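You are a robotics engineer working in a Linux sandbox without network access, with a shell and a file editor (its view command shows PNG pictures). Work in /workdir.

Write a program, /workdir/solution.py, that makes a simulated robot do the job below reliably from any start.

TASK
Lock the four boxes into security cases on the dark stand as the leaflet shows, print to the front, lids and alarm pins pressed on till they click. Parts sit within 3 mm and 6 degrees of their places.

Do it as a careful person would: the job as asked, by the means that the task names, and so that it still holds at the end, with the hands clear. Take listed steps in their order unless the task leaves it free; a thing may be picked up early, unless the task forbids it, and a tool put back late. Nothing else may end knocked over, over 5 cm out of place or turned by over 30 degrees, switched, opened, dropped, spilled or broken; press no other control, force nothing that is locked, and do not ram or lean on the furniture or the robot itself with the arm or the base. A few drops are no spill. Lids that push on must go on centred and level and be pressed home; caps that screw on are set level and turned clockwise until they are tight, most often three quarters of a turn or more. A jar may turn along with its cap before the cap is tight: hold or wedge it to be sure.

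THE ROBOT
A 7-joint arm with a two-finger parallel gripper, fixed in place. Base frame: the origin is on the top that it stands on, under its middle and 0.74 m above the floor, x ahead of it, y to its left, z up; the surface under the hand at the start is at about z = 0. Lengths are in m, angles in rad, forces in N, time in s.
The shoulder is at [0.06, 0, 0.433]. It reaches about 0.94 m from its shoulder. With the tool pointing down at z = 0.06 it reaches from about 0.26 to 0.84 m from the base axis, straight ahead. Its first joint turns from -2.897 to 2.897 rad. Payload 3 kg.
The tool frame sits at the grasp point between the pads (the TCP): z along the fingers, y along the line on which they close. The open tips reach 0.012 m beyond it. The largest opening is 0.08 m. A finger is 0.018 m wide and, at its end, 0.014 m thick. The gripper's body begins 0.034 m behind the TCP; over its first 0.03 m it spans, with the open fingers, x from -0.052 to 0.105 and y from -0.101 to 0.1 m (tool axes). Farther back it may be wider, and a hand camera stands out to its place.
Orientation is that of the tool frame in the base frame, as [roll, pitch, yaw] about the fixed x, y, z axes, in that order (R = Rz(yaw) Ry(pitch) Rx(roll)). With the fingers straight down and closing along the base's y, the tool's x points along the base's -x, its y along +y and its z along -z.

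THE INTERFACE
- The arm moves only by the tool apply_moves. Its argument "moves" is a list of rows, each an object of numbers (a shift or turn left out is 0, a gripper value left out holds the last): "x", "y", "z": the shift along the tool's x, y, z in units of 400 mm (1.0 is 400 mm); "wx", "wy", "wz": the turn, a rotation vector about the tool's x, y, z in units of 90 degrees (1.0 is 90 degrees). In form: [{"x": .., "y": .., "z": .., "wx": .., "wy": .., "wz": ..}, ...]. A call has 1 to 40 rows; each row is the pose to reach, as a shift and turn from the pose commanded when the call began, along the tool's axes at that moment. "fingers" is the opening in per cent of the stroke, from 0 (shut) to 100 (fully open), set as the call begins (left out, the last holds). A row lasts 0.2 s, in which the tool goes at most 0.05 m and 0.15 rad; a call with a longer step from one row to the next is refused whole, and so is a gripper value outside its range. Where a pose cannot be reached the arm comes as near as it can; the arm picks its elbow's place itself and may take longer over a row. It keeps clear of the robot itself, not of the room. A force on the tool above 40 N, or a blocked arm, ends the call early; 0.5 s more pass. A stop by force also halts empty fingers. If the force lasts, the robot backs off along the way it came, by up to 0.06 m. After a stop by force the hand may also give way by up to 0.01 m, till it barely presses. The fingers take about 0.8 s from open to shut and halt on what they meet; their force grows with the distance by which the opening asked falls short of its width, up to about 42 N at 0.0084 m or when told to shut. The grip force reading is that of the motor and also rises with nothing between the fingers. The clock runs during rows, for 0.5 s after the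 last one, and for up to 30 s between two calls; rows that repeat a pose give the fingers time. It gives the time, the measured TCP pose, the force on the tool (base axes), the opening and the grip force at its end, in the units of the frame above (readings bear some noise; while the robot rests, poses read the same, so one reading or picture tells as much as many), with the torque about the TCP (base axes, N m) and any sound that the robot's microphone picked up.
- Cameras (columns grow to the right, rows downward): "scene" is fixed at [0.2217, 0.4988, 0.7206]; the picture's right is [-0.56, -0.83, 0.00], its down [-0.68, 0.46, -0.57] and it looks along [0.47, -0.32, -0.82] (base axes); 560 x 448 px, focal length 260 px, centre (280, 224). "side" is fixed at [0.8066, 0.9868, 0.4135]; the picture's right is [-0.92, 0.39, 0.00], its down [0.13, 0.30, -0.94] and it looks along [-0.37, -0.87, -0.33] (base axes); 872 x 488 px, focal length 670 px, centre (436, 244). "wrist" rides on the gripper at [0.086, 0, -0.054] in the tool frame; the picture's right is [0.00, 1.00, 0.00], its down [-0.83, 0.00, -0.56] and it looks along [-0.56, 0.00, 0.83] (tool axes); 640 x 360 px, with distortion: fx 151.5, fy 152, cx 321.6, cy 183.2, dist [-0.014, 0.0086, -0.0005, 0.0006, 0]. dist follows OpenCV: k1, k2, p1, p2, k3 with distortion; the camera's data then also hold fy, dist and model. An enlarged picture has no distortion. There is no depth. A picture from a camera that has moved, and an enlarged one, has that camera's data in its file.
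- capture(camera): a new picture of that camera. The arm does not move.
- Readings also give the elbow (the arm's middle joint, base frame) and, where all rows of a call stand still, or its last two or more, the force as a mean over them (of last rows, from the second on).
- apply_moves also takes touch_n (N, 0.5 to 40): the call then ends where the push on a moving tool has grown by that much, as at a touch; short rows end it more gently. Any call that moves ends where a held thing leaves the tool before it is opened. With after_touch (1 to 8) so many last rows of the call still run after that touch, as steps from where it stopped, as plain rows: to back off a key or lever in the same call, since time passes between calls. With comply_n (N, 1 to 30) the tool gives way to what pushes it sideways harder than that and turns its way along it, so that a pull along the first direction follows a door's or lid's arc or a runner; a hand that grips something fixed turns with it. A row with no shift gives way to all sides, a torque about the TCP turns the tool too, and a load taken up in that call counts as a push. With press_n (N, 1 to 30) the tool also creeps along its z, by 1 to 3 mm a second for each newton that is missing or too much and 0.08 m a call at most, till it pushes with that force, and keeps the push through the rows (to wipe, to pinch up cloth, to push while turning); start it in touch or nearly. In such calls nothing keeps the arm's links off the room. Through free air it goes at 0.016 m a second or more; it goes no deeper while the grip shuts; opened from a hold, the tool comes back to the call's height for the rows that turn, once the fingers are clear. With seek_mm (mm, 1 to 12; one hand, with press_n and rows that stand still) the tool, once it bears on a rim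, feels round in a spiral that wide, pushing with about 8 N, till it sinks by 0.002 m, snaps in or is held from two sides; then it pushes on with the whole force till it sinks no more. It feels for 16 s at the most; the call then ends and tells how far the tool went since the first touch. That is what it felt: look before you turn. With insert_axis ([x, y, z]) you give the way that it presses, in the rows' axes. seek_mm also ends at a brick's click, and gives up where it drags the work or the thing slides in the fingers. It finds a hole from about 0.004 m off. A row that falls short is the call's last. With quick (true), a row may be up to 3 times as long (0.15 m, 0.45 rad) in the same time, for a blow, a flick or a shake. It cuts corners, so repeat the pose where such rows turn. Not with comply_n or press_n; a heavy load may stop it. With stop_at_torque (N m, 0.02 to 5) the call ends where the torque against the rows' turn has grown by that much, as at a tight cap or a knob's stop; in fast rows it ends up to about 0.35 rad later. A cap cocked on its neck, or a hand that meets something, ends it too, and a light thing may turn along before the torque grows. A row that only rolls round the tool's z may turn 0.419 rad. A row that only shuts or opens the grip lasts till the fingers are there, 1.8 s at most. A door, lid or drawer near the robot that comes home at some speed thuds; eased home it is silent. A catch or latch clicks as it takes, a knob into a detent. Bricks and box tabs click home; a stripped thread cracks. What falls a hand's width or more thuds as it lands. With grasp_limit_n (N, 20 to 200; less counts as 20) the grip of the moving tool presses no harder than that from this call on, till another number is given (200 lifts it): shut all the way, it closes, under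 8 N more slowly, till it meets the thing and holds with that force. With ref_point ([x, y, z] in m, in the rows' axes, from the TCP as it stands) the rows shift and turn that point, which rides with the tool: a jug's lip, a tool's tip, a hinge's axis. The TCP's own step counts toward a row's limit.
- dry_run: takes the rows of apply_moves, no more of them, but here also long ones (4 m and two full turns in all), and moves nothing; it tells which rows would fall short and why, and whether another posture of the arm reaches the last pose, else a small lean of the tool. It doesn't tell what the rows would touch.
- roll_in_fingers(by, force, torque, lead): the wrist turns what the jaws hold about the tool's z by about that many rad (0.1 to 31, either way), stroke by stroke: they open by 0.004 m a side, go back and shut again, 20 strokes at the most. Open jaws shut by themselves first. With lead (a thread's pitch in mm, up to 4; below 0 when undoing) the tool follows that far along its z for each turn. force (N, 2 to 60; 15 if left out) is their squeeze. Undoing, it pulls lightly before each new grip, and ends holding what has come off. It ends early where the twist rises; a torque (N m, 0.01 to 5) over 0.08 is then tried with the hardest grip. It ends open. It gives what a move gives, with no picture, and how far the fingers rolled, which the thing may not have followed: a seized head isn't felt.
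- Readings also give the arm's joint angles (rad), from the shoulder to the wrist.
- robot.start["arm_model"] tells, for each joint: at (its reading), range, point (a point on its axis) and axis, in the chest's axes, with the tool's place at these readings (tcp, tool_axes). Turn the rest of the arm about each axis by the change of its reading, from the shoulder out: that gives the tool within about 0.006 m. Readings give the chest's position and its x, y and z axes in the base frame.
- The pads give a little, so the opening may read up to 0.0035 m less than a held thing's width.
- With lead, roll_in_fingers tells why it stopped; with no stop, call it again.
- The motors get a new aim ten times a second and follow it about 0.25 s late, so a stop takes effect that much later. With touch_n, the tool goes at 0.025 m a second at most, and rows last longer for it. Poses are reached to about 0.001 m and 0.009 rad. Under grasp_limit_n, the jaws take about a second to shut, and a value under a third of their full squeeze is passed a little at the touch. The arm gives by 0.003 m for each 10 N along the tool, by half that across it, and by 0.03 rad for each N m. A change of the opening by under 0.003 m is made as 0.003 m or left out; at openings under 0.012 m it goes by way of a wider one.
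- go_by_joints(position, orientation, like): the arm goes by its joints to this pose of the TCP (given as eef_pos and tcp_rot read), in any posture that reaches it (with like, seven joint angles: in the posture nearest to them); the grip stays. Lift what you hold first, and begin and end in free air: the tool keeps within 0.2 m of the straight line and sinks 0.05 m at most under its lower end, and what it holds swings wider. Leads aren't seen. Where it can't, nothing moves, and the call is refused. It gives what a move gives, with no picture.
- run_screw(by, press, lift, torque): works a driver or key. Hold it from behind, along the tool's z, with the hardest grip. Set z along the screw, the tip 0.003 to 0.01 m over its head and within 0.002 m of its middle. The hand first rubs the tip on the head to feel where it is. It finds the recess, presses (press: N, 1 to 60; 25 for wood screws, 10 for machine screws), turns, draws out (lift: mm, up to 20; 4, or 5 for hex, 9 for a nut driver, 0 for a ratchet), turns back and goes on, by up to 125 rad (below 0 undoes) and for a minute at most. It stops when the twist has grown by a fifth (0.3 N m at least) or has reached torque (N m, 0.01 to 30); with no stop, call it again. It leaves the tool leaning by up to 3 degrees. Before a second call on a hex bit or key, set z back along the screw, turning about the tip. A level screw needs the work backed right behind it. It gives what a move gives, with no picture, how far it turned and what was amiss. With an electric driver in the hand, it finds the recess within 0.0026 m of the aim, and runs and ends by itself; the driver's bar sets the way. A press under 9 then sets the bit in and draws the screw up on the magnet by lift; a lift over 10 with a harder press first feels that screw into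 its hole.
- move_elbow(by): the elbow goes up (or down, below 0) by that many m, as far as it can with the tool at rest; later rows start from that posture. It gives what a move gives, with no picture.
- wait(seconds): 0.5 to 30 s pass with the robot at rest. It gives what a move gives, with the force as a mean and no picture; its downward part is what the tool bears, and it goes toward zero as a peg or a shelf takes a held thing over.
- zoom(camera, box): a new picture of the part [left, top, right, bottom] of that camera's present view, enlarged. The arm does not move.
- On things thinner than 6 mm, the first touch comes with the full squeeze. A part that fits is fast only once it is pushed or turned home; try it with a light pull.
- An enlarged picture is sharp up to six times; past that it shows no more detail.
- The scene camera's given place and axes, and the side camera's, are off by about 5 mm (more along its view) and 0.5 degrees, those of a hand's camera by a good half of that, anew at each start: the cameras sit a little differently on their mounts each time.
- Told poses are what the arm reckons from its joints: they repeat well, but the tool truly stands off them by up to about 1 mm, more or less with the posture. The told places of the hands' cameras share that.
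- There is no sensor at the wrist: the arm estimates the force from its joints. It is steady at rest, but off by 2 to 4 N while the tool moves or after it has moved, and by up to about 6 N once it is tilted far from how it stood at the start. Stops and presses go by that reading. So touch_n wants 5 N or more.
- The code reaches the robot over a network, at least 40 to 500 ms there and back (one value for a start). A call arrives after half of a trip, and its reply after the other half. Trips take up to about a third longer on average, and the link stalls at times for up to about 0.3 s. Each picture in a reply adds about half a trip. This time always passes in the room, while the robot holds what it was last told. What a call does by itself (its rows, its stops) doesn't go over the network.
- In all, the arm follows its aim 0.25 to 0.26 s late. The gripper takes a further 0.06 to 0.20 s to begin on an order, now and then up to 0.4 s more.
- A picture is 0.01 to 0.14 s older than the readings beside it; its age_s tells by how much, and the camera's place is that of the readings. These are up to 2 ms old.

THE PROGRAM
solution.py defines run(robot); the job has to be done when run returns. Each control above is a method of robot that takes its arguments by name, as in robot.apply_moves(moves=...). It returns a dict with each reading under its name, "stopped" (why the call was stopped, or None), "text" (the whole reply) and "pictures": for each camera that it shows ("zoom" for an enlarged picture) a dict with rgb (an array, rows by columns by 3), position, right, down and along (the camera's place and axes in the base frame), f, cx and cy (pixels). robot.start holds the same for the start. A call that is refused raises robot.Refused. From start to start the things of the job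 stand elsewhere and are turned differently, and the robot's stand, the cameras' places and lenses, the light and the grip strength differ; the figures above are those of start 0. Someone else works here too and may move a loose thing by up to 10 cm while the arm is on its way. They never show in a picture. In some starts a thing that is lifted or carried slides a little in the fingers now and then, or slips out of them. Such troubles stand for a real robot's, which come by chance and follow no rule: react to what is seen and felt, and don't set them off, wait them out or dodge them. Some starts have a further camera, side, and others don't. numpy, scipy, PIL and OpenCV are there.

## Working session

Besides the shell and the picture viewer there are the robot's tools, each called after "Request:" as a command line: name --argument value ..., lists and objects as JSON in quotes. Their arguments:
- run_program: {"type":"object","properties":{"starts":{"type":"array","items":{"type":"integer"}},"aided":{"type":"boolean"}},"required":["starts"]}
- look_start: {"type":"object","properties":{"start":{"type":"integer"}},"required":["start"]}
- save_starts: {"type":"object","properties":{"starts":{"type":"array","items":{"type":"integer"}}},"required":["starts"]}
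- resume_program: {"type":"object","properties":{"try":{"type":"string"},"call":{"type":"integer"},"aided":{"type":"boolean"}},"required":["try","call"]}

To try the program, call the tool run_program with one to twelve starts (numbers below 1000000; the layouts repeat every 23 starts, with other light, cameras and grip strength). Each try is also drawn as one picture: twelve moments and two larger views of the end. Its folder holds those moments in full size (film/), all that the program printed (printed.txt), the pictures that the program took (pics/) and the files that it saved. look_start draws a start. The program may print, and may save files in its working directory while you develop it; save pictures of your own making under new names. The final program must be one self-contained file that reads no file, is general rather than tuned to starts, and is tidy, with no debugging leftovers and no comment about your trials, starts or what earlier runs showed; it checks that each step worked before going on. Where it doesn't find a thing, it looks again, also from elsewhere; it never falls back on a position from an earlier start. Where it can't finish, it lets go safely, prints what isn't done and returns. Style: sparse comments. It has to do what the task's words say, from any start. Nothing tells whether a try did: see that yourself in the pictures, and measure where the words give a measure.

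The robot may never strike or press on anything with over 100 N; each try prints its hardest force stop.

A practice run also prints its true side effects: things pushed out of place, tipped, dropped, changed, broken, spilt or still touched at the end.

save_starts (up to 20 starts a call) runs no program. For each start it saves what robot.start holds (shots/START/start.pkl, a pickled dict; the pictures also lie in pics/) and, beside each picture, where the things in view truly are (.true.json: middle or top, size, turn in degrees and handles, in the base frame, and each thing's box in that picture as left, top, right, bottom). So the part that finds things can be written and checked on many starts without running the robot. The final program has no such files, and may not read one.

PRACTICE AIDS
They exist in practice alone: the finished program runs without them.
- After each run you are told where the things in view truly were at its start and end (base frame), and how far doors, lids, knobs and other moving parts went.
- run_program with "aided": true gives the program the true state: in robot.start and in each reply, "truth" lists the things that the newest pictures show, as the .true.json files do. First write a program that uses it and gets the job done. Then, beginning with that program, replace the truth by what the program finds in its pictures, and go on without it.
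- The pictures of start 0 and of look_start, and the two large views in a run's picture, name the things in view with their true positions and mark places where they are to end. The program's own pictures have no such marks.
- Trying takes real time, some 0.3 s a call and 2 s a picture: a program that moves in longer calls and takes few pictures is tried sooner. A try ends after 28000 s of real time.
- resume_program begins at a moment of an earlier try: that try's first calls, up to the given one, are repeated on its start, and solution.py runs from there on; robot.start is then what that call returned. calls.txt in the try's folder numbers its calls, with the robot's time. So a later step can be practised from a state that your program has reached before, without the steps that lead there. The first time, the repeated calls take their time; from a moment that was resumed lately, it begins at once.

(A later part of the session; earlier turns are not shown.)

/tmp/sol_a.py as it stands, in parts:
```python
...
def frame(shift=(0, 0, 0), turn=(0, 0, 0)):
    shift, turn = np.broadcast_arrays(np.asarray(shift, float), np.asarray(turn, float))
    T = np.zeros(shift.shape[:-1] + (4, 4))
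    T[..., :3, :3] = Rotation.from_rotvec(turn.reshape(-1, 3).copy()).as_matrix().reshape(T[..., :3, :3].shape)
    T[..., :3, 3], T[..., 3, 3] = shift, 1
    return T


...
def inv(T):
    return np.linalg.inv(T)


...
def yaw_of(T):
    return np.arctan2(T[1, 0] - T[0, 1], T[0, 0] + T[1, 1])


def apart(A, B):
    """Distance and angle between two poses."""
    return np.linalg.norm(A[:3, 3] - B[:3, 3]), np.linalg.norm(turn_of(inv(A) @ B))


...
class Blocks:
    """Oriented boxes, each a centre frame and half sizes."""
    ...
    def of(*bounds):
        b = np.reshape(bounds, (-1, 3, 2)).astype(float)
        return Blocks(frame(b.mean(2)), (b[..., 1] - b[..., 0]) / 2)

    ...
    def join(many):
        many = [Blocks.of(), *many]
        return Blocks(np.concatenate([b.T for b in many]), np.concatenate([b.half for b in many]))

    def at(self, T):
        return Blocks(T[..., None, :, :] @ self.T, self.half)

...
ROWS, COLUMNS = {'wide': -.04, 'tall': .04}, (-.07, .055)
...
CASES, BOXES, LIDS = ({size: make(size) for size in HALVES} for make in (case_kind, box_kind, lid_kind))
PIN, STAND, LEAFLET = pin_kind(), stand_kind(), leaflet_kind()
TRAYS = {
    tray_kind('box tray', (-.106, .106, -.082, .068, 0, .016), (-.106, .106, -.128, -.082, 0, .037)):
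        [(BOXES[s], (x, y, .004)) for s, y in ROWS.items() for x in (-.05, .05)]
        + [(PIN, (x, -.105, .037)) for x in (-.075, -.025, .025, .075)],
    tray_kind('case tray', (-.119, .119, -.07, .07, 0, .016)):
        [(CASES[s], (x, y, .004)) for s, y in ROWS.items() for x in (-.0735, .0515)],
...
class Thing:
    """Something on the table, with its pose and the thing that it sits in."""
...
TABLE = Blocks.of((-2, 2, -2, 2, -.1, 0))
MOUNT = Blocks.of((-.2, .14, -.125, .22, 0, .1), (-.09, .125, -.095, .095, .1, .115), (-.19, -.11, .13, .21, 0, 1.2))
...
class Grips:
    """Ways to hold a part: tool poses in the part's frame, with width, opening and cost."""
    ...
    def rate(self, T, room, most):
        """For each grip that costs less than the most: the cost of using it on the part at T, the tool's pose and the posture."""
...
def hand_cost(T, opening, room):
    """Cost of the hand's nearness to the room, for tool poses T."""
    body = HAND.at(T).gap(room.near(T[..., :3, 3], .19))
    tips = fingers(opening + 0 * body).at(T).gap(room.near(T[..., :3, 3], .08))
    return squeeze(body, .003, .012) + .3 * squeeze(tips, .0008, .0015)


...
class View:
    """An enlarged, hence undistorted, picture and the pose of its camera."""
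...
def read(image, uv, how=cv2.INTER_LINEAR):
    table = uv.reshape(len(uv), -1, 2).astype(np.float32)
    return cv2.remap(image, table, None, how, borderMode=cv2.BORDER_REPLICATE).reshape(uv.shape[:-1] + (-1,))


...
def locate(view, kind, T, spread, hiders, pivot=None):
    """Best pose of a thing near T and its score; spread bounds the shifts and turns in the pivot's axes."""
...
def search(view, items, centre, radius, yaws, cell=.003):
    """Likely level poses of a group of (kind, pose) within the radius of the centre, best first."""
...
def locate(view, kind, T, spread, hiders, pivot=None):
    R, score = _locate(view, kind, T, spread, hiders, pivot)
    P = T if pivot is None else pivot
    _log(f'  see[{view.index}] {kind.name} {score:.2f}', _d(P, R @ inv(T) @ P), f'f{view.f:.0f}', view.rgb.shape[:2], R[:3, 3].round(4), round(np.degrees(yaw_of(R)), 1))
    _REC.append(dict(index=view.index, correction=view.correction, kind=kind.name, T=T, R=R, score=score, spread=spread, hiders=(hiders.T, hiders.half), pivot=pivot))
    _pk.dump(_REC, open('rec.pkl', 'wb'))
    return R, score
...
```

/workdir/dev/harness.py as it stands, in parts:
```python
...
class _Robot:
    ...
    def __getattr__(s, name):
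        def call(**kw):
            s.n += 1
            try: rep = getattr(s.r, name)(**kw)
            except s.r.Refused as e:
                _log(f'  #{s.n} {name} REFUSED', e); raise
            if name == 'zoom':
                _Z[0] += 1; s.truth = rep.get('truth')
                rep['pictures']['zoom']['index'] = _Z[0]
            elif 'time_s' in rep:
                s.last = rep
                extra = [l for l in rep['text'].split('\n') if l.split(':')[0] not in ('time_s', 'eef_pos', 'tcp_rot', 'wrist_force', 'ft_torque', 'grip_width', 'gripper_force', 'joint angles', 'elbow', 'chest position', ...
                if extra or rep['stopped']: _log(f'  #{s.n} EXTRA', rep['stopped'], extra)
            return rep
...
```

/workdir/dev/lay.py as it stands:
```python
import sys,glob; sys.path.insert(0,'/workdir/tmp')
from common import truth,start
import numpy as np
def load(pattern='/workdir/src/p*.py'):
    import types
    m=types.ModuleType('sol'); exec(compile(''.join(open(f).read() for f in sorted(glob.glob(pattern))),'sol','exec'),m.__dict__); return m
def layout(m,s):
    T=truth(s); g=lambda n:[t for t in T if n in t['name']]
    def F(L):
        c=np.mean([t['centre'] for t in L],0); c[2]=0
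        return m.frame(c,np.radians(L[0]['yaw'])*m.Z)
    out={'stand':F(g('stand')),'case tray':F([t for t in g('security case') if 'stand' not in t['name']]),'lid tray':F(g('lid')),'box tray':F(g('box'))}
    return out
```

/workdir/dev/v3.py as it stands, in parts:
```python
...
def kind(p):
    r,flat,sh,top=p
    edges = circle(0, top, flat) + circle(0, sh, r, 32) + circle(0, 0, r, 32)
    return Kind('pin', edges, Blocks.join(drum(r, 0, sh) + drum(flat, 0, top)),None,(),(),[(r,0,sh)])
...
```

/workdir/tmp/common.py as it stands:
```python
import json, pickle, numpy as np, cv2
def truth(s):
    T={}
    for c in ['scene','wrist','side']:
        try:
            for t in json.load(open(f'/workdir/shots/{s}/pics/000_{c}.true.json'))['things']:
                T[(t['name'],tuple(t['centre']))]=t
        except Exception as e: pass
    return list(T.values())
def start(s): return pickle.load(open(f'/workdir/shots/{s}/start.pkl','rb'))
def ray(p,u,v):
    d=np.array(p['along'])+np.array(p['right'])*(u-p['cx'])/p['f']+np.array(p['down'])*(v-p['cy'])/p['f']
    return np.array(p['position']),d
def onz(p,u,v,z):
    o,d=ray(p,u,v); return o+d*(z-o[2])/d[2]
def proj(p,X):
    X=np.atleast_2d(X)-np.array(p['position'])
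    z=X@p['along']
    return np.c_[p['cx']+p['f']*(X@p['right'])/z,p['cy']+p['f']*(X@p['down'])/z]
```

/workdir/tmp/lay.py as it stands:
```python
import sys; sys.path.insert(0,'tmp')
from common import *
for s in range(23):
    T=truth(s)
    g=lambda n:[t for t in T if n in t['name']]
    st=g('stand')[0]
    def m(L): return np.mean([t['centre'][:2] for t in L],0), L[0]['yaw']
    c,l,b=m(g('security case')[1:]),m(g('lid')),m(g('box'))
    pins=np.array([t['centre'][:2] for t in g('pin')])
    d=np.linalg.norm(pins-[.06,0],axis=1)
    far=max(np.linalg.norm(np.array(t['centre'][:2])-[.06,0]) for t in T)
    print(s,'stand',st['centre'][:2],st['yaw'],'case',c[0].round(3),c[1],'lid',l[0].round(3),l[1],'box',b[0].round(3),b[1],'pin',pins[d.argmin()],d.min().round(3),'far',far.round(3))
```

```bash
cd /workdir; cut -c1-175 runs/006_start0/log.txt; cat /tmp/fake_all.txt
```

```text
  #1 EXTRA None ["joints allow a turn about the tool's z of: [2.793, -4.538]"]
  #1 t1 follow n2 z360.0 o80 ok err [-0.3  0.1 -0.1 -0.  -0.   0. ] F [-0.5 -0.4  0.1] w80.1 
  #3 t2 swing z307 True [ 0.21 -0.41  0.22  2.82  0.1   0.82 -0.19] dq 0.012 w80.1
  #5 t5 swing z151 True [ 0.34  0.23  0.04  2.86 -0.12 -0.1  -0.03] dq 0.028 w80.1
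  see[3] fingers 0.95 [-2.6  1.   0.9 -0.2 -0.   0.1] f406 (358, 640) [0.4021 0.1548 0.1504] 34.3
  see[4] stand 0.87 [-2.5 -1.2 -2.7 -3.  -4.7 -5.1] f347 (358, 640) [ 0.4734  0.1963 -0.0027] -148.3
calib True [-1.1 -2.1 -2.  -5.1 -0.5 -3.7]
choose wide case
  (choose cpu 9.6)
pick wide case cost 1.33 tcp [24. -0. 73.] x [ 1. -0.  0.]
  #8 t18 swing z166 True [ 0.53  1.12  0.07  0.98 -0.08  1.04 -0.19] dq 0.035 w80.1
  #9 EXTRA None ["joints allow a turn about the tool's z of: [2.443, -3.665]"]
  #9 t20 follow n3 z121.5 o46 ok err [-0.2 -0.3 -0.  -0.3 -0.3 -4.8] F [ 0.2 -0.6  0.8] w45.9 
  see[5] wide case 0.81 [-0.4 -0.2 -0.9  0.8  1.5 -5. ] f445 (358, 640) [0.7356 0.4387 0.0031] -135.3
  #11 EXTRA None ["joints allow a turn about the tool's z of: [2.443, -3.665]"]
  #11 t21 follow n3 z94.6  ok err [ 0.3  0.1  0.5 -0.8  1.4  0.2] F [ 0.1 -1.2  0.6] w45.9 
  #12 EXTRA None ["joints allow a turn about the tool's z of: [2.443, -3.665]"]
  #12 t22 follow n4 z75.6  ok err [ 0.3 -0.1 -0.9 -0.8  1.4  0.2] F [-0.8 -0.4  1.1] w45.9 {'touch_n': 9}
  #13 EXTRA None ["joints allow a turn about the tool's z of: [2.443, -3.665]"]
  #13 t24 follow n1 z75.6 o0 ok err [-0.5  0.6  0.6  6.2 -4.3 -0.8] F [ 0.2 -0.6  0.6] w33.3 
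put 
  #14 EXTRA None ["joints allow a turn about the tool's z of: [2.443, -3.665]"]
  #14 t25 follow n3 z116.2  ok err [-0.7  0.3 -0.2 -1.4  1.4 -0. ] F [ 0.  -0.4 -0.2] w33.3 
  #15 EXTRA None ["joints allow a turn about the tool's z of: [2.443, -3.665]"]
  #15 t27 follow n5 z190.0  ok err [ 0.7 -0.1  0.7  1.4 -1.4  0. ] F [ 0.7 -0.8  0.3] w33.3 
  #16 t30 swing z186 True [ 0.53  0.31 -0.    2.4   0.    0.43 -0.03] dq 0.046 w33.3
  #17 EXTRA None ["joints allow a turn about the tool's z of: [2.793, -4.363]"]
  #17 t31 follow n4 z116.9  ok err [ 0.9  0.4  0.2 -1.4  1.5  6.8] F [ 0.5 -0.4 -0.4] w33.3 
  see[6] wide case 0.72 [0.3 0.3 1.6 5.7 6.1 3.2] f254 (358, 640) [0.5109 0.265  0.0428] -147.9
  see[6] stand 0.84 [ 1.2 -0.6 -0.3 -0.3 -0.9  1.3] f254 (358, 640) [ 0.4711  0.1942 -0.0019] -148.1
  #19 EXTRA None ["joints allow a turn about the tool's z of: [2.793, -4.363]"]
  #19 t32 follow n2 z106.2  ok err [-0.6 -0.2  0.4  4.8  1.  -1.6] F [ 1.3 -0.6 -0.3] w33.3 
  #20 EXTRA None ["joints allow a turn about the tool's z of: [2.793, -4.363]"]
  #20 t33 follow n2 z101.2  ok err [ 0.   0.7 -0.3  3.8  2.7 -1.6] F [ 0.8 -0.7 -0.3] w33.3 
  #21 EXTRA None ["joints allow a turn about the tool's z of: [2.967, -4.363]"]
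  #21 t35 follow n4 z94.2  ok err [ 0.1  0.  -0.1 -7.3 -0.7 -1.6] F [-0.4  0.9  0.5] w33.3 {'touch_n': 8}
  #22 EXTRA None ["joints allow a turn about the tool's z of: [2.967, -4.363]"]
  #22 t36 follow n3 z80.2  ok err [ 0.5  0.2  0.5 -4.8 -2.7 -1.6] F [0.1 0.2 0.4] w33.3 {'touch_n': 10}
  #23 EXTRA None ['mean force: [-0.1, 0.13, 0.01]', "joints allow a turn about the tool's z of: [2.967, -4.363]"]
  #23 t37 follow n1 z80.2 o46 ok err [-0.3 -0.8  0.3 -4.8 -2.7 -1.6] F [-0.4  0.  -0.1] w46.2 
  #24 EXTRA None ["joints allow a turn about the tool's z of: [2.793, -4.363]"]
  #24 t38 follow n3 z125.2  ok err [-0.3 -0.8 -0.6 -4.8 -2.7 -1.6] F [ 0.4 -1.   0.5] w46.2 
  see[7] wide case 0.69 [-0.2  0.9  0.6  1.4  2.8 -1.6] f447 (358, 640) [0.51   0.2645 0.0067] -148.2
choose wide case
pick wide case cost 0.94 tcp [-24.   0.  75.] x [0.93 0.   0.36]
  #26 t43 swing z144 True [ 0.56  1.15  0.01  0.94 -0.09  1.41 -0.19] dq 0.007 w46.2
  #27 EXTRA None ["joints allow a turn about the tool's z of: [2.443, -3.665]"]
  #27 t44 follow n2 z123.9 o46 ok err [-0.3 -0.   0.6 -0.7 -1.4  3.8] F [ 0.5 -0.5  1.6] w46.2 
  see[8] wide case 0.81 [-0.1 -0.3 -0.5  0.4 -0.5 -4.8] f377 (358, 640) [0.6469 0.3501 0.0035] -135.3
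  #29 EXTRA None ["joints allow a turn about the tool's z of: [2.443, -3.665]"]
  #29 t45 follow n3 z97.5  ok err [-0.1 -0.2 -0.4  0.6 -2.2 -0.5] F [-0.9 -0.9  1.4] w46.2 
  #30 EXTRA None ["joints allow a turn about the tool's z of: [2.443, -3.665]"]
  #30 t47 follow n4 z78.5  ok err [ 0.3 -0.3  0.4 -0.9  6.2 -0.3] F [ 0.2 -0.8  0.6] w46.2 {'touch_n': 9}
  #31 EXTRA None ["joints allow a turn about the tool's z of: [2.443, -3.665]"]
  #31 t48 follow n1 z78.5 o0 ok err [ 0.6 -0.1 -0.2 -0.9  6.2 -0.3] F [ 0.  -1.1  3.3] w33.0 
put 
  #32 EXTRA None ["joints allow a turn about the tool's z of: [2.443, -3.665]"]
  #32 t49 follow n3 z118.3  ok err [ 0.4  0.4 -0.6  1.4 -1.4 -0. ] F [-0.3 -1.3  0.5] w33.0 
  #33 t52 swing z249 True [ 0.6   0.12 -0.07  2.39 -0.    0.99 -0.03] dq 0.051 w33.0
  #34 EXTRA None ["joints allow a turn about the tool's z of: [2.793, -4.363]"]
  #34 t54 follow n7 z119.1  ok err [-0.5  0.1  0.7 -1.9 -0.4  2.2] F [ 0.7 -0.4  1. ] w33.0 
  see[9] wide case 0.75 [  0.6   0.1   0.7  -2.2 -12.6   0.3] f197 (358, 640) [0.4028 0.1992 0.0441] -148.0
  see[9] stand 0.69 [-0.6  0.8  0.4 -0.1  1.1  0.5] f197 (358, 640) [ 0.472   0.1938 -0.0015] -148.1
  #36 EXTRA None ["joints allow a turn about the tool's z of: [2.793, -4.363]"]
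  #36 t56 follow n2 z107.9  ok err [ 0.1 -0.5 -0.  -1.1 -5.2  0. ] F [ 0.2 -1.3  1.2] w33.0 
  #37 EXTRA None ["joints allow a turn about the tool's z of: [2.793, -4.363]"]
  #37 t57 follow n2 z102.9  ok err [ 0.7  0.6 -0.6 -2.8  6.7  0.1] F [ 0.1 -1.2  0.6] w33.0 
  #38 EXTRA None ["joints allow a turn about the tool's z of: [2.793, -4.363]"]
  #38 t58 follow n4 z95.9  ok err [-0.2 -0.4  0.4  5.1  1.   0.6] F [ 0.3 -0.3 -0.1] w33.0 {'touch_n': 8}
  #39 EXTRA None ["joints allow a turn about the tool's z of: [2.793, -4.363]"]
  #39 t59 follow n3 z81.9  ok err [-0.1 -0.5  0.8  5.1  1.   0.6] F [ 0.5 -0.8  0.5] w33.0 {'touch_n': 10}
  #40 EXTRA None ['mean force: [0.32, -0.82, 0.9]', "joints allow a turn about the tool's z of: [2.793, -4.363]"]
  #40 t60 follow n1 z81.9 o46 ok err [-0.2 -0.5  0.7  5.1  1.   0.6] F [ 0.2 -0.8  1. ] w46.2 
  #41 EXTRA None ["joints allow a turn about the tool's z of: [2.793, -4.363]"]
  #41 t61 follow n3 z126.9  ok err [-0.4 -0.2  0.2  5.1  1.   0.6] F [ 0.3 -0.3  0.8] w46.2 
  see[10] wide case 0.88 [  2.   -0.2   1.2  -2.8 -25.5  -0.1] f378 (358, 640) [0.4024 0.1977 0.0077] -148.1
choose tall case
pick tall case cost 0.07 tcp [ -0.   0. 100.] x [ 0.97 -0.   -0.24]
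  #43 t65 swing z193 True [ 0.43  1.11  0.07  0.99  0.02  0.81 -0.35] dq 0.01 w46.2
  #44 EXTRA None ["joints allow a turn about the tool's z of: [2.618, -3.491]"]
  #44 t66 follow n3 z148.8 o52 ok err [ 0.1  0.4  1.1  2.2 -3.  -6.9] F [-0.6 -0.1  0.2] w52.1 
  see[11] tall case 0.85 [-0.5 -0.2 -1.9 -0.2  1.3 -4. ] f430 (358, 640) [0.7922 0.3822 0.0021] -135.2
  #46 EXTRA None ["joints allow a turn about the tool's z of: [2.618, -3.491]"]
  #46 t68 follow n3 z120.9  ok err [ 0.1  0.4 -0.8  0.5  1.4  6.6] F [-1.6 -0.4  1.4] w52.1 
  #47 EXTRA None ["joints allow a turn about the tool's z of: [2.618, -3.491]"]
  #47 t69 follow n4 z101.9  ok err [ 0.4 -0.5  1.1  0.4 -0.1 -2.7] F [-1.  -1.3  0.5] w52.1 {'touch_n': 9}
  #48 EXTRA None ["joints allow a turn about the tool's z of: [2.618, -3.491]"]
  #48 t70 follow n1 z101.9 o0 ok err [-0.   0.5  0.2 -0.9  1.4 -4.7] F [-1.5 -0.8  3. ] w39.5 
put 
  #49 EXTRA None ["joints allow a turn about the tool's z of: [2.618, -3.491]"]
  #49 t71 follow n3 z142.1  ok err [-0.2 -0.3 -1.5  0.  -1.4  1.8] F [-1.6 -0.7 -1. ] w39.5 
  #50 EXTRA None ["joints allow a turn about the tool's z of: [2.618, -3.491]"]
  #50 t73 follow n4 z189.6  ok err [ 0.1  0.3  0.6 -0.1 -0.1 -2. ] F [-1.2 -0.4 -0.1] w39.5 
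  #51 t76 swing z304 True [-0.08  0.06  0.45  2.45  0.05  0.4  -0.23] dq 0.073 w39.5
  #52 EXTRA None ["joints allow a turn about the tool's z of: [3.142, -4.363]"]
  #52 t78 follow n8 z144.3  ok err [-0.5  0.1  0.3 -2.6 -3.2 -3.8] F [-2.1 -0.4 -1.1] w39.5 
  see[12] tall case 0.74 [-0.3  0.  -0.8  1.  -2.9  3.4] f243 (358, 640) [0.5528 0.1969 0.0456] -148.5
  see[12] stand 0.63 [-0.6 -1.1  0.  -0.1 -0.3 -2.5] f243 (358, 640) [ 0.4719  0.195  -0.0015] -148.2
  #54 EXTRA None ["joints allow a turn about the tool's z of: [3.142, -4.363]"]
  #54 t80 follow n2 z131.5  ok err [-0.2 -0.6  0.1  4.9  1.2 -3.7] F [-0.7 -0.5  0.5] w39.5 
  #55 EXTRA None ["joints allow a turn about the tool's z of: [3.142, -4.363]"]
  #55 t81 follow n2 z126.5  ok err [-0.1  0.3  0.5 -3.2  6.8  5.3] F [-0.1 -0.1 -0.3] w39.5 
  #56 EXTRA None ["joints allow a turn about the tool's z of: [3.142, -4.363]"]
  #56 t82 follow n4 z119.5  ok err [ 0.5  0.3 -0.4  4.9  1.2 -3.7] F [-0.9 -0.3  0.1] w39.5 {'touch_n': 8}
  #57 EXTRA None ["joints allow a turn about the tool's z of: [3.316, -4.363]"]
  #57 t83 follow n3 z105.5  ok err [ 0.3  0.7  0.6  0.4 -2.8 -3.2] F [-1.8 -0.1  2.1] w39.5 {'touch_n': 10}
  #58 EXTRA None ['mean force: [-1.69, -0.39, 3.2]', "joints allow a turn about the tool's z of: [3.316, -4.363]"]
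  #58 t84 follow n1 z105.5 o52 ok err [ 0.4  0.5  0.4  0.4 -2.8 -3.2] F [-1.6 -0.4  3.2] w52.4 
  #59 EXTRA None ["joints allow a turn about the tool's z of: [3.142, -4.363]"]
  #59 t85 follow n3 z150.5  ok err [-0.2 -0.4 -0.9  2.2 -1.7 -2.7] F [-1.3  0.2  0.3] w52.4 
  see[13] tall case 0.76 [-1.  -0.2  0.2  0.1  1.8  3.3] f426 (358, 640) [0.5532 0.1986 0.0067] -148.0
choose tall case
pick tall case cost 0.01 tcp [-0. -0. 98.] x [ 1. -0.  0.]
  #61 t88 swing z147 True [ 0.41  0.87  0.02  1.51 -0.02  0.76 -0.35] dq 0.018 w52.4
  #62 EXTRA None ["joints allow a turn about the tool's z of: [2.793, -3.665]"]
  #62 t89 follow n2 z147.0 o52 ok err [-0.  -0.3  0.1 -4.  -1.1  2.2] F [-0.4 -0.7  0.8] w52.4 
  see[14] tall case 0.79 [-0.4 -0.1 -1.4  1.2  1.7 -4.3] f482 (358, 640) [0.7038 0.2937 0.0026] -135.2
  #64 EXTRA None ["joints allow a turn about the tool's z of: [2.793, -3.665]"]
  #64 t90 follow n3 z119.6  ok err [ 0.1  0.4  0.3  4.1 -3.4 -0.5] F [-0.4 -0.8  2. ] w52.4 
  #65 EXTRA None ["joints allow a turn about the tool's z of: [2.793, -3.665]"]
  #65 t92 follow n4 z100.6  ok err [-0.1  0.1 -0.4  3.4 -2.6 -0.5] F [ 0.3 -0.7  0.8] w52.4 {'touch_n': 9}
  #66 EXTRA None ["joints allow a turn about the tool's z of: [2.793, -3.665]"]
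  #66 t93 follow n1 z100.6 o0 ok err [ 0.1 -0.1 -0.   0.8  8.8 -0.5] F [-0.9 -0.7  0. ] w39.5 
put 
  #67 EXTRA None ["joints allow a turn about the tool's z of: [2.793, -3.665]"]
  #67 t94 follow n3 z140.6  ok err [ 0.  -0.2  0.  -0.7 10.6 -1.1] F [ 0.   0.2 -0.6] w39.5 
  #68 t97 swing z302 True [ 0.33 -0.2   0.    2.67  0.    0.67 -0.23] dq 0.007 w39.5
  #69 EXTRA None ["joints allow a turn about the tool's z of: [3.142, -4.189]"]
  #69 t99 follow n8 z142.5  ok err [ 0.5 -0.2  0.3  3.7 -0.1 -5.5] F [-0.9 -0.4  0.4] w39.5 
  see[15] tall case 0.81 [ 0.4  0.4 -0.5  6.  -5.5 -0.3] f248 (358, 640) [0.447  0.1321 0.0453] -148.5
  see[15] stand 0.65 [0.3 0.6 0.  0.2 0.4 1.7] f248 (358, 640) [ 0.472   0.1944 -0.0014] -148.1
  #71 EXTRA None ["joints allow a turn about the tool's z of: [3.142, -4.189]"]
  #71 t100 follow n2 z130.0  ok err [ 0.1  0.3 -0.4 -6.9 -2.   2.2] F [ 0.  -0.4  0.3] w39.5 
  #72 EXTRA None ["joints allow a turn about the tool's z of: [3.142, -4.189]"]
  #72 t101 follow n2 z125.0  ok err [-0.6  0.2  0.7  8.9 -0.4  0.1] F [-0.3  0.2  0.3] w39.5 
  #73 EXTRA None ["joints allow a turn about the tool's z of: [3.142, -4.189]"]
  #73 t103 follow n4 z118.0  ok err [-0.1 -0.2 -0.  -4.5 -1.7  0.1] F [-0.7 -0.7  0.9] w39.5 {'touch_n': 8}
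  #74 EXTRA None ["joints allow a turn about the tool's z of: [3.142, -4.363]"]
  #74 t104 follow n3 z104.0  ok err [ 0.5 -0.4  0.5  1.1  0.6  0.1] F [-2.1  1.   1.9] w39.5 {'touch_n': 10}
  #75 EXTRA None ['mean force: [-1.34, 0.49, 1.49]', "joints allow a turn about the tool's z of: [3.142, -4.363]"]
  #75 t105 follow n1 z104.0 o52 ok err [ 0.5 -0.4  0.4 -0.6 -0.4  0.1] F [-1.3  0.4  1.5] w51.5 
  #76 EXTRA None ["joints allow a turn about the tool's z of: [3.142, -4.189]"]
  #76 t106 follow n3 z149.0  ok err [ 0.2 -0.2 -0.3 -0.6 -0.4  0.1] F [-0.3  0.   1.3] w51.5 
  see[16] tall case 0.73 [-0.2  1.  -0.4  1.8  1.7 -1. ] f478 (358, 640) [0.4472 0.1307 0.0062] -148.2
choose tall box
pick tall box cost 0.18 tcp [-0.  0. 91.] x [ 0.97 -0.    0.24]
  #78 t109 swing z139 True [-0.06  0.17 -0.4   2.88 -0.74  0.25 -0.51] dq 0.018 w51.5
  #79 EXTRA None ["joints allow a turn about the tool's z of: [4.014, -3.142]"]
  #79 t110 follow n2 z139.8 o43 ok err [ 0.4 -0.7  0.6 -0.1 -2.   2.6] F [-0.4 -0.1  1.6] w42.6 
  see[17] tall box 0.87 [ 0.1 -0.1 -0.6  0.4 -0.3  1.6] f602 (358, 640) [ 0.332  -0.1274  0.0034] -134.9
  #81 EXTRA None ["joints allow a turn about the tool's z of: [4.014, -3.491]"]
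  #81 t112 follow n3 z113.2  ok err [ 0.1  0.1 -0.2 -0.3  1.6 -8.6] F [-0.2 -0.5  1.1] w42.6 
  #82 EXTRA None ["joints allow a turn about the tool's z of: [4.014, -3.491]"]
  #82 t113 follow n4 z94.2  ok err [-0.2  0.3 -0.3 -0.4  1.5 -0.5] F [ 0.1 -0.2  0.6] w42.6 {'touch_n': 9}
  #83 EXTRA None ["joints allow a turn about the tool's z of: [4.014, -3.491]"]
  #83 t114 follow n1 z94.2 o0 ok err [ 0.2 -0.2 -0.3 -0.4  1.5 -0.5] F [ 0.2 -0.6  0.8] w30.5 
put 
  #84 EXTRA None ["joints allow a turn about the tool's z of: [4.014, -3.316]"]
  #84 t116 follow n3 z133.9  ok err [-0.6  0.4  0.4 -0.   0.  -0. ] F [-0.3 -0.9 -0.8] w30.5 
  #85 t119 swing z349 True [ 0.7   0.18 -0.31  2.03  0.01  1.18 -0.19] dq 0.029 w30.5
  #86 EXTRA None ["joints allow a turn about the tool's z of: [2.793, -3.665]"]
  #86 t121 follow n7 z219.6  ok err [-1.   1.4  0.8 -1.4 -4.6 -0.6] F [-0.9 -1.3  0.8] w30.5 
  see[18] tall box 0.85 [-1.3  0.2  1.   5.9  6.2  2.7] f306 (358, 640) [0.5532 0.1993 0.1283] -148.0
  see[18] tall case 0.59 [ 0.   0.1 -0.1  0.4  0.1 -9.6] f306 (358, 640) [0.5533 0.198  0.0067] -148.5
  #88 EXTRA None ["joints allow a turn about the tool's z of: [2.793, -4.014]"]
  #88 t123 follow n2 z208.7  ok err [ 0.7  0.2 -0.1 -0.6 -0.2 -1.4] F [-0.6 -0.8  0.2] w30.5 
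  #89 EXTRA None ["joints allow a turn about the tool's z of: [2.793, -4.014]"]
  #89 t124 follow n2 z203.7  ok err [-0.5 -0.6 -0.5 -0.3  1.2  7.4] F [-0.1 -0.6  0.6] w30.5 
  #90 EXTRA None ["joints allow a turn about the tool's z of: [2.793, -4.189]"]
  #90 t125 follow n4 z196.7  ok err [ 0.2  0.4  0.3 -0.8  2.  -1.6] F [-0.6 -0.2 -0.2] w30.5 {'touch_n': 8}
  #91 EXTRA None ["joints allow a turn about the tool's z of: [2.793, -4.189]"]
  #91 t128 follow n15 z125.2  ok err [ 0.6 -0.   0.5  0.2  0.3 -3.6] F [ 0.2 -0.4 -0.2] w30.5 {'touch_n': 10}
  #92 EXTRA None ['mean force: [0.02, -0.02, 0.45]', "joints allow a turn about the tool's z of: [2.793, -4.189]"]
  #92 t129 follow n1 z125.2 o43 ok err [ 0.5  0.2  0.5  0.2  0.3 -1.6] F [-0.1  0.1  0.8] w42.6 
  #93 EXTRA None ["joints allow a turn about the tool's z of: [2.793, -4.189]"]
  #93 t131 follow n3 z170.2  ok err [-0.3  0.5  0.5  0.2  0.3 -1.6] F [ 0.3 -0.3  0.2] w42.6 
  see[19] tall box 0.76 [ 1.1  1.3  5.9  2.7  7.8 23.4] f603 (358, 640) [0.553  0.1963 0.0155] -147.1
choose tall box
pick tall box cost 0.01 tcp [-0.  0. 89.] x [ 1. -0.  0.]
  #95 t134 swing z138 True [-0.13  0.23 -0.02  2.85  0.05  0.07 -0.99] dq 0.011 w42.6
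  #96 EXTRA None ["joints allow a turn about the tool's z of: [3.84, -3.491]"]
  #96 t134 follow n2 z138.0 o43 ok err [-0.2  0.4  0.1  3.9  4.   5.2] F [-0.3 -0.9  0.2] w42.6 
  see[20] tall box 0.89 [ 0.1 -0.2 -0.7  0.8 -0.9 -2.4] f558 (358, 640) [ 0.4026 -0.0566  0.0033] -135.1
  #98 EXTRA None ["joints allow a turn about the tool's z of: [4.014, -3.665]"]
  #98 t136 follow n3 z111.3  ok err [-0.  -0.8  0.1 -6.3  2.4 -0.4] F [-0.9 -0.4  0.7] w42.6 
  #99 EXTRA None ["joints allow a turn about the tool's z of: [4.014, -3.665]"]
  #99 t137 follow n4 z92.3  ok err [ 0.8 -0.1  0.3  0.8 -1.9 -0.4] F [-1.   0.3 -0.1] w42.6 {'touch_n': 9}
  #100 EXTRA None ["joints allow a turn about the tool's z of: [4.014, -3.665]"]
  #100 t138 follow n1 z92.3 o0 ok err [-0.   0.6  0.3 -0.6 -3.3 -0.4] F [-0.6  0.2 -0.1] w30.5 
put 
  #101 EXTRA stopped in row 3: the held thing left the tool; the commanded pose is now the measured one ["joints allow a turn about the tool's z of: [3.84, -3.491]", 'stopped 
  #101 t140 follow n3 z132.6  FAIL err [-0.8  0.4  0.   1.4  1.4  0. ] F [-0.2  0.1  0.5] w0.0 
  #102 t142 swing z262 True [ 0.34 -0.1  -0.01  2.7  -0.    0.54 -0.23] dq 0.098 w0.0
  #103 EXTRA None ["joints allow a turn about the tool's z of: [2.269, -3.316]"]
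  #103 t143 follow n3 z217.2  ok err [-0.3 -0.7  0.2  5.1 -2.5 -4.2] F [-0.5 -0.8  0.3] w0.0 
  see[21] tall box 0.47 [ 6.4  0.1 -2.7  1.9 54.2  0.1] f269 (358, 640) [0.4375 0.1244 0.1311] -148.4
  see[21] tall case 0.71 [-0.3 -0.3  0.1 -0.  -0.1 -0. ] f269 (358, 640) [0.4473 0.1311 0.0063] -148.2
  #105 EXTRA None ["joints allow a turn about the tool's z of: [2.443, -3.491]"]
  #105 t144 follow n2 z202.9  ok err [-0.5  0.4 -0.3 -4.1  2.6  2.5] F [-0.4 -0.1  1.3] w0.0 
  #106 EXTRA None ["joints allow a turn about the tool's z of: [2.443, -4.189]"]
  #106 t145 follow n2 z197.9  ok err [ 0.6  0.4  0.4  3.4 -3.4  2.6] F [-0.2 -0.5  1.2] w0.0 
  #107 EXTRA None ["joints allow a turn about the tool's z of: [3.142, -4.189]"]
  #107 t146 follow n4 z190.9  ok err [-0.2 -0.7 -0.  -4.7 -0.2 -6.6] F [-1.  -0.7  0.6] w0.0 {'touch_n': 8}
  #108 EXTRA None ["joints allow a turn about the tool's z of: [3.142, -4.363]"]
  #108 t150 follow n15 z119.4  ok err [-0.1 -0.3 -0.1 -3.   0.9 -6.5] F [-0.7  0.5  1.7] w0.0 {'touch_n': 10}
  #109 EXTRA None ['mean force: [-0.83, 0.53, 1.66]', "joints allow a turn about the tool's z of: [3.142, -4.363]"]
  #109 t155 follow n1 z119.4 o43 ok err [-0.1 -0.3 -0.1 -3.   0.9 -6.5] F [-0.9  0.6  1.7] w10.1 
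  #110 EXTRA None ["joints allow a turn about the tool's z of: [3.142, -4.189]"]
  #110 t156 follow n3 z164.4  ok err [-0.6 -0.4 -0.6 -3.   0.9 -6.5] F [ 0.3 -0.8 -1. ] w10.1 
  see[22] tall box 0.52 [ -1.5  -2.4   5.6   6.7 -24.8  -7.5] f603 (358, 640) [0.4473 0.1339 0.0149] -148.6
choose wide box
pick wide box cost 0.47 tcp [-9. -0. 60.] x [0.88 0.   0.47]
  #112 t160 swing z129 True [-0.08  0.16 -0.11  2.93 -0.87  0.51 -0.11] dq 0.018 w10.1
  #113 EXTRA None ["joints allow a turn about the tool's z of: [3.491, -3.665]"]
  #113 t161 follow n2 z108.8 o37 ok err [ 0.5  0.4 -0.3 -3.3  1.4 -5.1] F [ 0.2 -1.1  0.2] w10.1 
  see[23] wide box 0.47 [  3.2  -6.2   0.1   0.2  -0.2 -10.8] f524 (358, 640) [ 0.269  -0.0687  0.0041] -135.6
  #115 EXTRA None ["joints allow a turn about the tool's z of: [3.491, -3.84]"]
  #115 t162 follow n3 z82.9  FAIL err [  1.6   1.6   5.9 -19.8  18.5   5.8] F [ 4.9  4.1 19.9] w10.6 
  #116 EXTRA None ["joints allow a turn about the tool's z of: [3.665, -3.84]"]
  #116 t164 follow n4 z63.9  ok err [-0.9 -0.4 -2.6  0.5 -2.2 -4.2] F [ 2.3  2.5 11.5] w11.5 {'touch_n': 9}
  #117 EXTRA None ["joints allow a turn about the tool's z of: [3.665, -3.84]"]
  #117 t165 follow n1 z63.9 o0 ok err [ -0.4  -0.9  -2.8  17.  -12.6  -4.6] F [-0.7  0.2  0.5] w0.0 
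9 TROUBLE the arm does not get clear robot s 50 cpu 7 swings 5 ['0.94', '1.53']
   unreachable row [0.398 0.294 0.261]
4 TROUBLE no grip for the wide lid robot s 239 cpu 30 swings 20 ['1.80', '1.13', '0.71', '0.04', '0.03', '0.18', '1.17', '0.10', '0.08']
   unreachable row [ 0.373 -0.237  0.218]
1 TROUBLE the arm did not come down: None robot s 95 cpu 9 swings 10 ['1.09', '0.93', '0.01', '0.01']
13 TROUBLE no grip for the wide lid robot s 215 cpu 17 swings 18 ['0.92', '1.10', '0.01', '0.01', '0.26', '0.08', '0.29', '0.57']
   unreachable row [ 0.345 -0.182  0.189]
2 TROUBLE the arm did not come down: None robot s 167 cpu 12 swings 16 ['0.92', '1.10', '0.01', '0.01', '0.03', '0.09', '0.19']
   unreachable row [ 0.501 -0.208  0.318]
   unreachable row [0.485 0.101 0.253]
3 TROUBLE the arm did not come down: None robot s 97 cpu 8 swings 10 ['0.93', '1.20', '0.08', '0.01']
   unreachable row [ 0.22 -0.18  0.16]
5 ok robot s 454 cpu 33 swings 34 ['1.09', '0.93', '0.01', '0.01', '0.09', '0.03', '0.45', '0.18', '1.32', '1.09', '0.65', '0.65', '0.56', '0.26', '0.34', '0.49']
   unreachable row [ 0.346 -0.     0.169]
6 ok robot s 461 cpu 40 swings 35 ['1.33', '0.94', '0.07', '0.01', '0.18', '0.01', '0.47', '0.12', '1.11', '0.30', '0.64', '0.64', '0.13', '0.51', '0.53', '0.26']
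   unreachable row [0.452 0.33  0.35 ]
   unreachable row [0.275 0.426 0.297]
7 TROUBLE the arm did not come down: None robot s 99 cpu 17 swings 10 ['1.80', '1.13', '0.63', '0.03']
   unreachable row [ 0.22  -0.18   0.161]
8 TROUBLE the arm did not come down: None robot s 330 cpu 24 swings 27 ['1.09', '0.93', '0.01', '0.01', '0.09', '0.03', '0.45', '0.18', '1.16', '1.28', '0.65', '0.65', '0.33']
   unreachable row [0.536 0.188 0.324]
10 TROUBLE the arm did not come down: None robot s 72 cpu 9 swings 8 ['1.21', '0.94', '0.06']
11 TROUBLE no grip for the wide lid robot s 237 cpu 21 swings 20 ['1.09', '0.92', '0.01', '0.01', '0.09', '0.03', '0.45', '0.18', '0.30']
   unreachable row [ 0.224 -0.18   0.161]
12 TROUBLE the arm did not come down: None robot s 365 cpu 31 swings 29 ['1.10', '0.93', '0.01', '0.01', '0.10', '0.03', '0.40', '0.17', '0.14', '0.56', '0.65', '0.65', '0.57', '0.25']
   unreachable row [-0.002  0.499  0.33 ]
   unreachable row [0.232 0.401 0.253]
14 TROUBLE the arm did not come down: None robot s 96 cpu 19 swings 10 ['1.79', '1.13', '0.71', '0.04']
```

View /workdir/runs/006_start0/film.png

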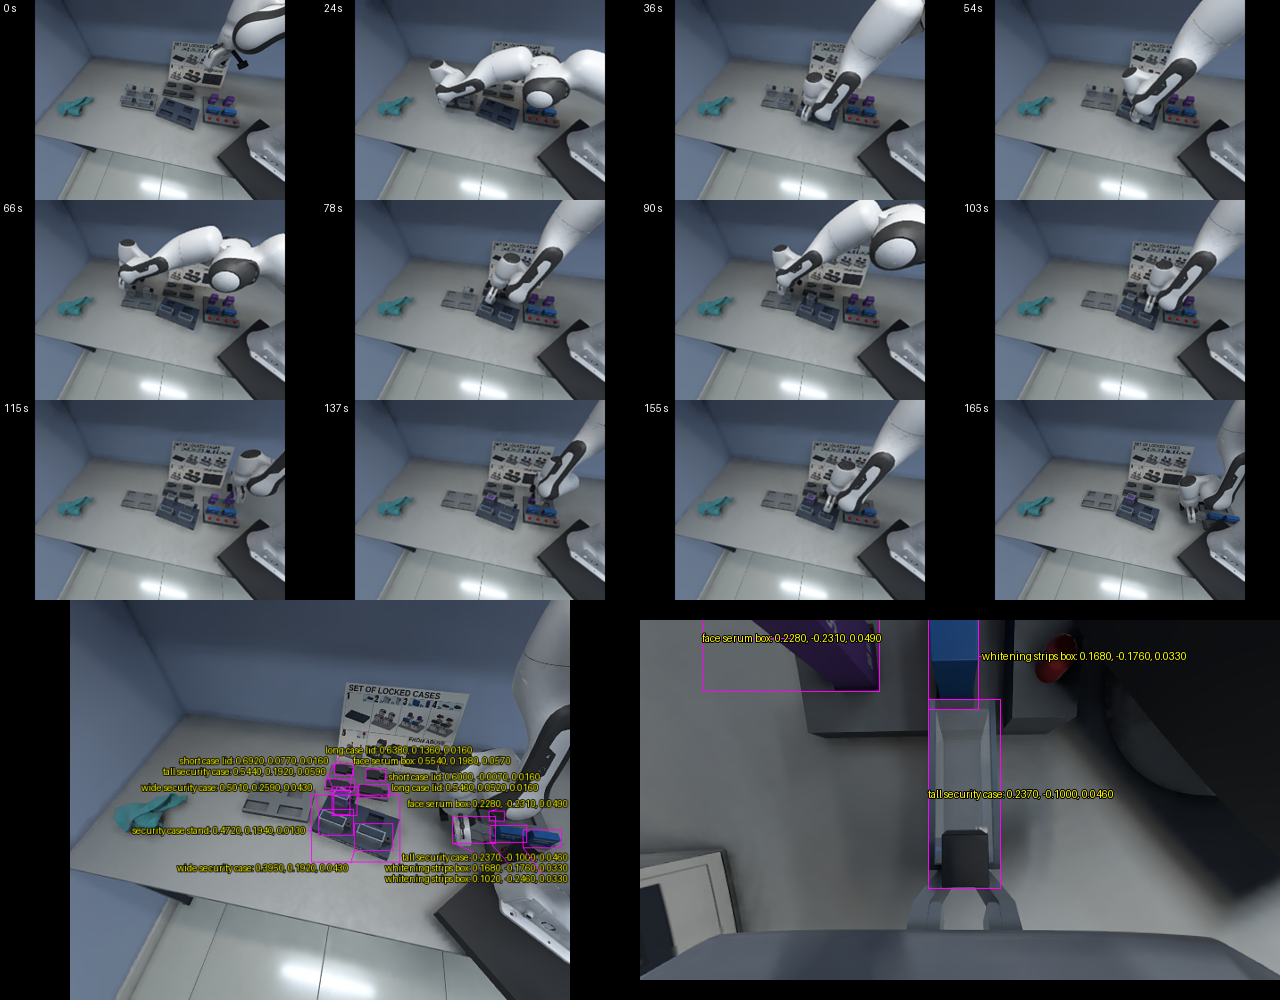

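```bash
cd /workdir && tail -12 /tmp/fake_all.txt | grep -v unreach; grep -A3 '#101' runs/006_start0/log.txt | cut -c1-600 | head -3; sed -i 's/"""/"""/' dev/harness.py; python3 - <<'EOF'
s=open('/workdir/dev/harness.py').read()
s=s.replace("'chest position', 'chest axes')]","'chest position', 'chest axes', 'mean force', 'stopped') and not l.startswith('joints allow')]")
open('/workdir/dev/harness.py','w').write(s)
EOF
cat > dev/lidtest.py <<'EOF'
from lay import *
m=load(); globals().update({k:v for k,v in m.__dict__.items() if not k.startswith('__')})
np.set_printoptions(suppress=True,linewidth=200)
g=Grips(LIDS['wide']); print(len(g.T))
for s in map(int,sys.argv[1:]):
    L=layout(m,s); things=[Thing(STAND,L['stand']),Thing(LEAFLET,L['lid tray']@frame((.06,.07,0)))]
    for tr,items in TRAYS.items():
        things.append(Thing(tr,L[tr.name])); things+=[Thing(k,L[tr.name]@frame(p)) for k,p in items if k is PIN or 'lid' in k.name]
    goals=[]
    for size in ROWS:
        for x in COLUMNS:
            things.append(Thing(CASES[size],L['stand']@frame((x,ROWS[size],.008))))
            if size=='wide': goals.append(things[-1].T@frame((0,0,.07)))
    D=inv(L['stand'])@L['lid tray']; out=f'{s} tray at {(D[:2,3]*1e3).round()} {np.degrees(yaw_of(D)):.0f}: '
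    room=lambda p:Blocks.join([TABLE,MOUNT]+[t.kind.hull.at(t.T) for t in things if t is not p])
    lids=[t for t in things if t.kind is LIDS['wide']]
    takes=[g.rate(p.T,room(p),np.inf)[0] for p in lids]; puts=[g.rate(T,room(None),np.inf)[0] for T in goals]
    hands=[np.isfinite(hand_cost(p.T@g.T,g.opening,room(p))).sum() for p in lids]
    print(out,'hand',*hands,'take',*[np.isfinite(t).sum() for t in takes],'put',*[np.isfinite(t).sum() for t in puts],np.array([[(g.cost+a+b).min() for a in takes] for b in puts]).round(2).tolist())
EOF
cd dev; OMP_NUM_THREADS=1 python3 lidtest.py $(seq 0 22)
```

```text
7 TROUBLE the arm did not come down: None robot s 99 cpu 17 swings 10 ['1.80', '1.13', '0.63', '0.03']
8 TROUBLE the arm did not come down: None robot s 330 cpu 24 swings 27 ['1.09', '0.93', '0.01', '0.01', '0.09', '0.03', '0.45', '0.18', '1.16', '1.28', '0.65', '0.65', '0.33']
10 TROUBLE the arm did not come down: None robot s 72 cpu 9 swings 8 ['1.21', '0.94', '0.06']
11 TROUBLE no grip for the wide lid robot s 237 cpu 21 swings 20 ['1.09', '0.92', '0.01', '0.01', '0.09', '0.03', '0.45', '0.18', '0.30']
12 TROUBLE the arm did not come down: None robot s 365 cpu 31 swings 29 ['1.10', '0.93', '0.01', '0.01', '0.10', '0.03', '0.40', '0.17', '0.14', '0.56', '0.65', '0.65', '0.57', '0.25']
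14 TROUBLE the arm did not come down: None robot s 96 cpu 19 swings 10 ['1.79', '1.13', '0.71', '0.04']
15 TROUBLE no grip for the wide lid robot s 238 cpu 20 swings 20 ['1.00', '0.93', '0.01', '0.02', '0.06', '0.10', '0.49', '0.35', '0.27']
  #101 EXTRA stopped in row 3: the held thing left the tool; the commanded pose is now the measured one ["joints allow a turn about the tool's z of: [3.84, -3.491]", 'stopped in row 3: the held thing left the tool; the commanded pose is now the measured one']
  #101 t140 follow n3 z132.6  FAIL err [-0.8  0.4  0.   1.4  1.4  0. ] F [-0.2  0.1  0.5] w0.0 
  #102 t142 swing z262 True [ 0.34 -0.1  -0.01  2.7  -0.    0.54 -0.23] dq 0.098 w0.0
290
0 tray at [-56. 188.] 10:  hand 69 5 take 60 5 put 219 194 [[0.18, 1.09], [0.18, 1.1]]
1 tray at [  4. 196.] 1:  hand 11 13 take 11 13 put 221 204 [[1.0, 2.09], [1.05, 2.32]]
2 tray at [ 28. 181.] -10:  hand 11 0 take 11 0 put 221 202 [[0.95, inf], [1.0, inf]]
3 tray at [  8. 176.] -2:  hand 12 0 take 7 0 put 221 202 [[0.85, inf], [0.9, inf]]
4 tray at [-33. 195.] -4:  hand 94 0 take 76 0 put 219 194 [[0.08, inf], [0.08, inf]]
5 tray at [-11. 194.] 6:  hand 5 15 take 5 15 put 221 206 [[0.87, 1.32], [0.92, 1.79]]
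6 tray at [-28. 199.] 3:  hand 50 6 take 42 6 put 219 194 [[0.3, 1.11], [0.3, 1.11]]
7 tray at [ 24. 173.] -4:  hand 4 1 take 0 1 put 219 206 [[inf, 3.25], [inf, 3.3]]
8 tray at [-20. 189.] 10:  hand 9 11 take 9 11 put 219 206 [[1.01, 1.16], [1.11, 1.66]]
9 tray at [-45. 174.] 7:  hand 63 0 take 63 0 put 215 75 [[0.31, inf], [0.84, inf]]
10 tray at [-35. 186.] -2:  hand 86 0 take 77 0 put 219 206 [[0.09, inf], [0.09, inf]]
11 tray at [-43. 180.] 9:  hand 50 0 take 49 0 put 221 206 [[0.3, inf], [0.31, inf]]
12 tray at [-54. 196.] 17:  hand 30 171 take 30 171 put 219 198 [[0.56, 0.14], [0.56, 0.18]]
13 tray at [ 32. 178.] 3:  hand 0 28 take 0 28 put 221 202 [[inf, 0.54], [inf, 1.08]]
14 tray at [-16. 183.] -7:  hand 71 0 take 57 0 put 219 194 [[0.18, inf], [0.18, inf]]
15 tray at [-14. 173.] -4:  hand 54 0 take 54 0 put 221 202 [[0.27, inf], [0.28, inf]]
16 tray at [-26. 207.] -0:  hand 152 106 take 144 106 put 221 202 [[0.24, 0.24], [0.24, 0.24]]
17 tray at [ 34. 168.] 1:  hand 0 23 take 0 23 put 219 202 [[inf, 0.73], [inf, 0.73]]
18 tray at [-17. 158.] 1:  hand 20 0 take 20 0 put 221 202 [[0.39, inf], [0.39, inf]]
19 tray at [-16. 206.] 5:  hand 26 191 take 21 191 put 219 206 [[0.68, 0.66], [0.68, 0.69]]
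20 tray at [ 12. 195.] -10:  hand 87 4 take 87 4 put 221 202 [[0.45, 1.37], [0.46, 1.42]]
21 tray at [ -6. 170.] -5:  hand 42 0 take 26 0 put 219 202 [[0.42, inf], [0.42, inf]]
22 tray at [-13. 187.] 5:  hand 18 0 take 18 0 put 221 202 [[0.75, inf], [0.76, inf]]
```

```bash
cd /workdir/dev && pkill -f fake.py; cat > s1.py <<'EOF'
from lay import *
import time
m=load(); globals().update({k:v for k,v in m.__dict__.items() if not k.startswith('__')})
np.set_printoptions(suppress=True,linewidth=200)
for s in map(int,sys.argv[1:]):
    L=layout(m,s); S=start(s); out=f'{s:2d}'
    for cam in ('scene','wrist','side'):
        t0=time.time(); v=View(S['pictures'][cam],np.eye(4))
        c=search(v,[(STAND,np.eye(4))],np.array([.35,0,0]),.65,np.arange(72)*np.pi/36,.004)
        r=[locate(v,STAND,T,(.012,.012,.004,.01,.01,.08),Blocks.of()) for T in c]
        good=[apart(T,L['stand'])[0]<.03 and apart(T,L['stand'])[1]<.1 for T,_ in r]
        out+=f' | {cam} '+' '.join(f"{'*' if g else ''}{x[1]:.2f}" for x,g in zip(r,good))
    print(out,round(time.time()-t0,1),flush=True)
EOF
export OMP_NUM_THREADS=1; python3 s1.py $(seq 0 11) > /tmp/a.txt & OMP_NUM_THREADS=1 python3 s1.py $(seq 12 22) > /tmp/b.txt; wait; cat /tmp/a.txt /tmp/b.txt
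```

```text
 0 | scene *0.84 0.62 0.60 0.50 | wrist *0.84 0.64 0.55 0.51 | side *0.81 0.63 0.51 0.52 0.8
 1 | scene *0.76 0.51 0.40 0.41 | wrist 0.61 0.48 0.38 0.37 | side *0.77 0.53 0.43 0.22 0.8
 2 | scene *0.73 0.46 0.53 0.27 | wrist *0.84 0.58 0.57 0.44 | side *0.80 0.62 0.38 0.46 0.7
 3 | scene *0.81 0.55 0.57 0.46 | wrist *0.76 0.48 0.57 0.47 | side *0.78 0.59 0.40 0.25 0.8
 4 | scene *0.89 0.62 0.48 0.45 | wrist 0.56 0.38 0.26 0.22 | side *0.79 0.65 0.31 0.29 0.9
 5 | scene *0.81 0.59 0.45 0.22 | wrist *0.86 0.61 0.52 0.39 | side *0.82 0.65 0.46 0.32 0.8
 6 | scene *0.79 0.53 0.49 0.52 | wrist *0.83 0.54 0.30 0.31 | side *0.79 0.62 0.53 0.50 0.8
 7 | scene *0.79 0.55 0.41 0.63 | wrist 0.50 0.34 0.31 0.26 | side *0.82 0.59 0.44 0.32 0.8
 8 | scene *0.83 0.56 0.56 0.43 | wrist *0.82 0.54 0.58 0.43 | side *0.78 0.64 *0.69 0.29 0.8
 9 | scene *0.83 0.58 0.60 0.44 | wrist 0.63 0.49 0.37 0.28 | side 0.48 0.45 *0.36 0.26 0.8
10 | scene *0.86 0.61 0.42 0.33 | wrist *0.76 0.52 0.36 0.41 | side *0.80 0.65 0.32 0.50 0.8
11 | scene *0.88 0.62 0.56 0.46 | wrist *0.59 0.50 0.42 0.46 | side *0.86 0.65 0.52 0.50 0.8
12 | scene *0.84 0.60 0.55 0.39 | wrist *0.81 0.51 0.49 0.43 | side *0.80 0.51 0.54 0.45 0.7
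13 | scene *0.85 0.57 0.40 0.42 | wrist *0.87 0.59 0.54 0.42 | side *0.78 0.60 0.23 0.19 0.8
14 | scene *0.77 0.54 0.55 0.45 | wrist *0.83 0.51 0.59 0.41 | side *0.73 0.54 0.50 0.38 0.8
15 | scene 0.57 0.44 0.35 0.30 | wrist *0.75 0.51 0.56 0.39 | side *0.78 0.57 0.28 0.27 0.8
16 | scene *0.79 0.56 0.38 0.29 | wrist *0.78 0.53 0.28 0.29 | side *0.84 0.60 0.43 0.32 0.8
17 | scene *0.84 0.54 0.41 0.24 | wrist 0.58 0.41 0.26 0.26 | side *0.72 0.52 0.42 0.42 0.8
18 | scene *0.81 0.57 0.49 0.22 | wrist *0.71 0.43 0.35 0.41 | side *0.75 0.58 0.27 0.41 0.8
19 | scene *0.78 0.54 0.61 0.49 | wrist *0.83 0.39 0.58 0.33 | side *0.82 0.65 0.58 0.45 0.8
20 | scene 0.56 0.40 0.39 0.35 | wrist *0.89 0.61 0.48 0.39 | side *0.86 0.65 0.53 0.49 0.7
21 | scene *0.87 0.60 0.43 0.46 | wrist 0.51 0.44 0.38 0.28 | side *0.78 0.52 0.20 0.34 0.8
22 | scene *0.82 0.56 0.47 0.55 | wrist *0.86 0.63 0.59 0.56 | side *0.82 0.55 0.46 0.45 0.7
```

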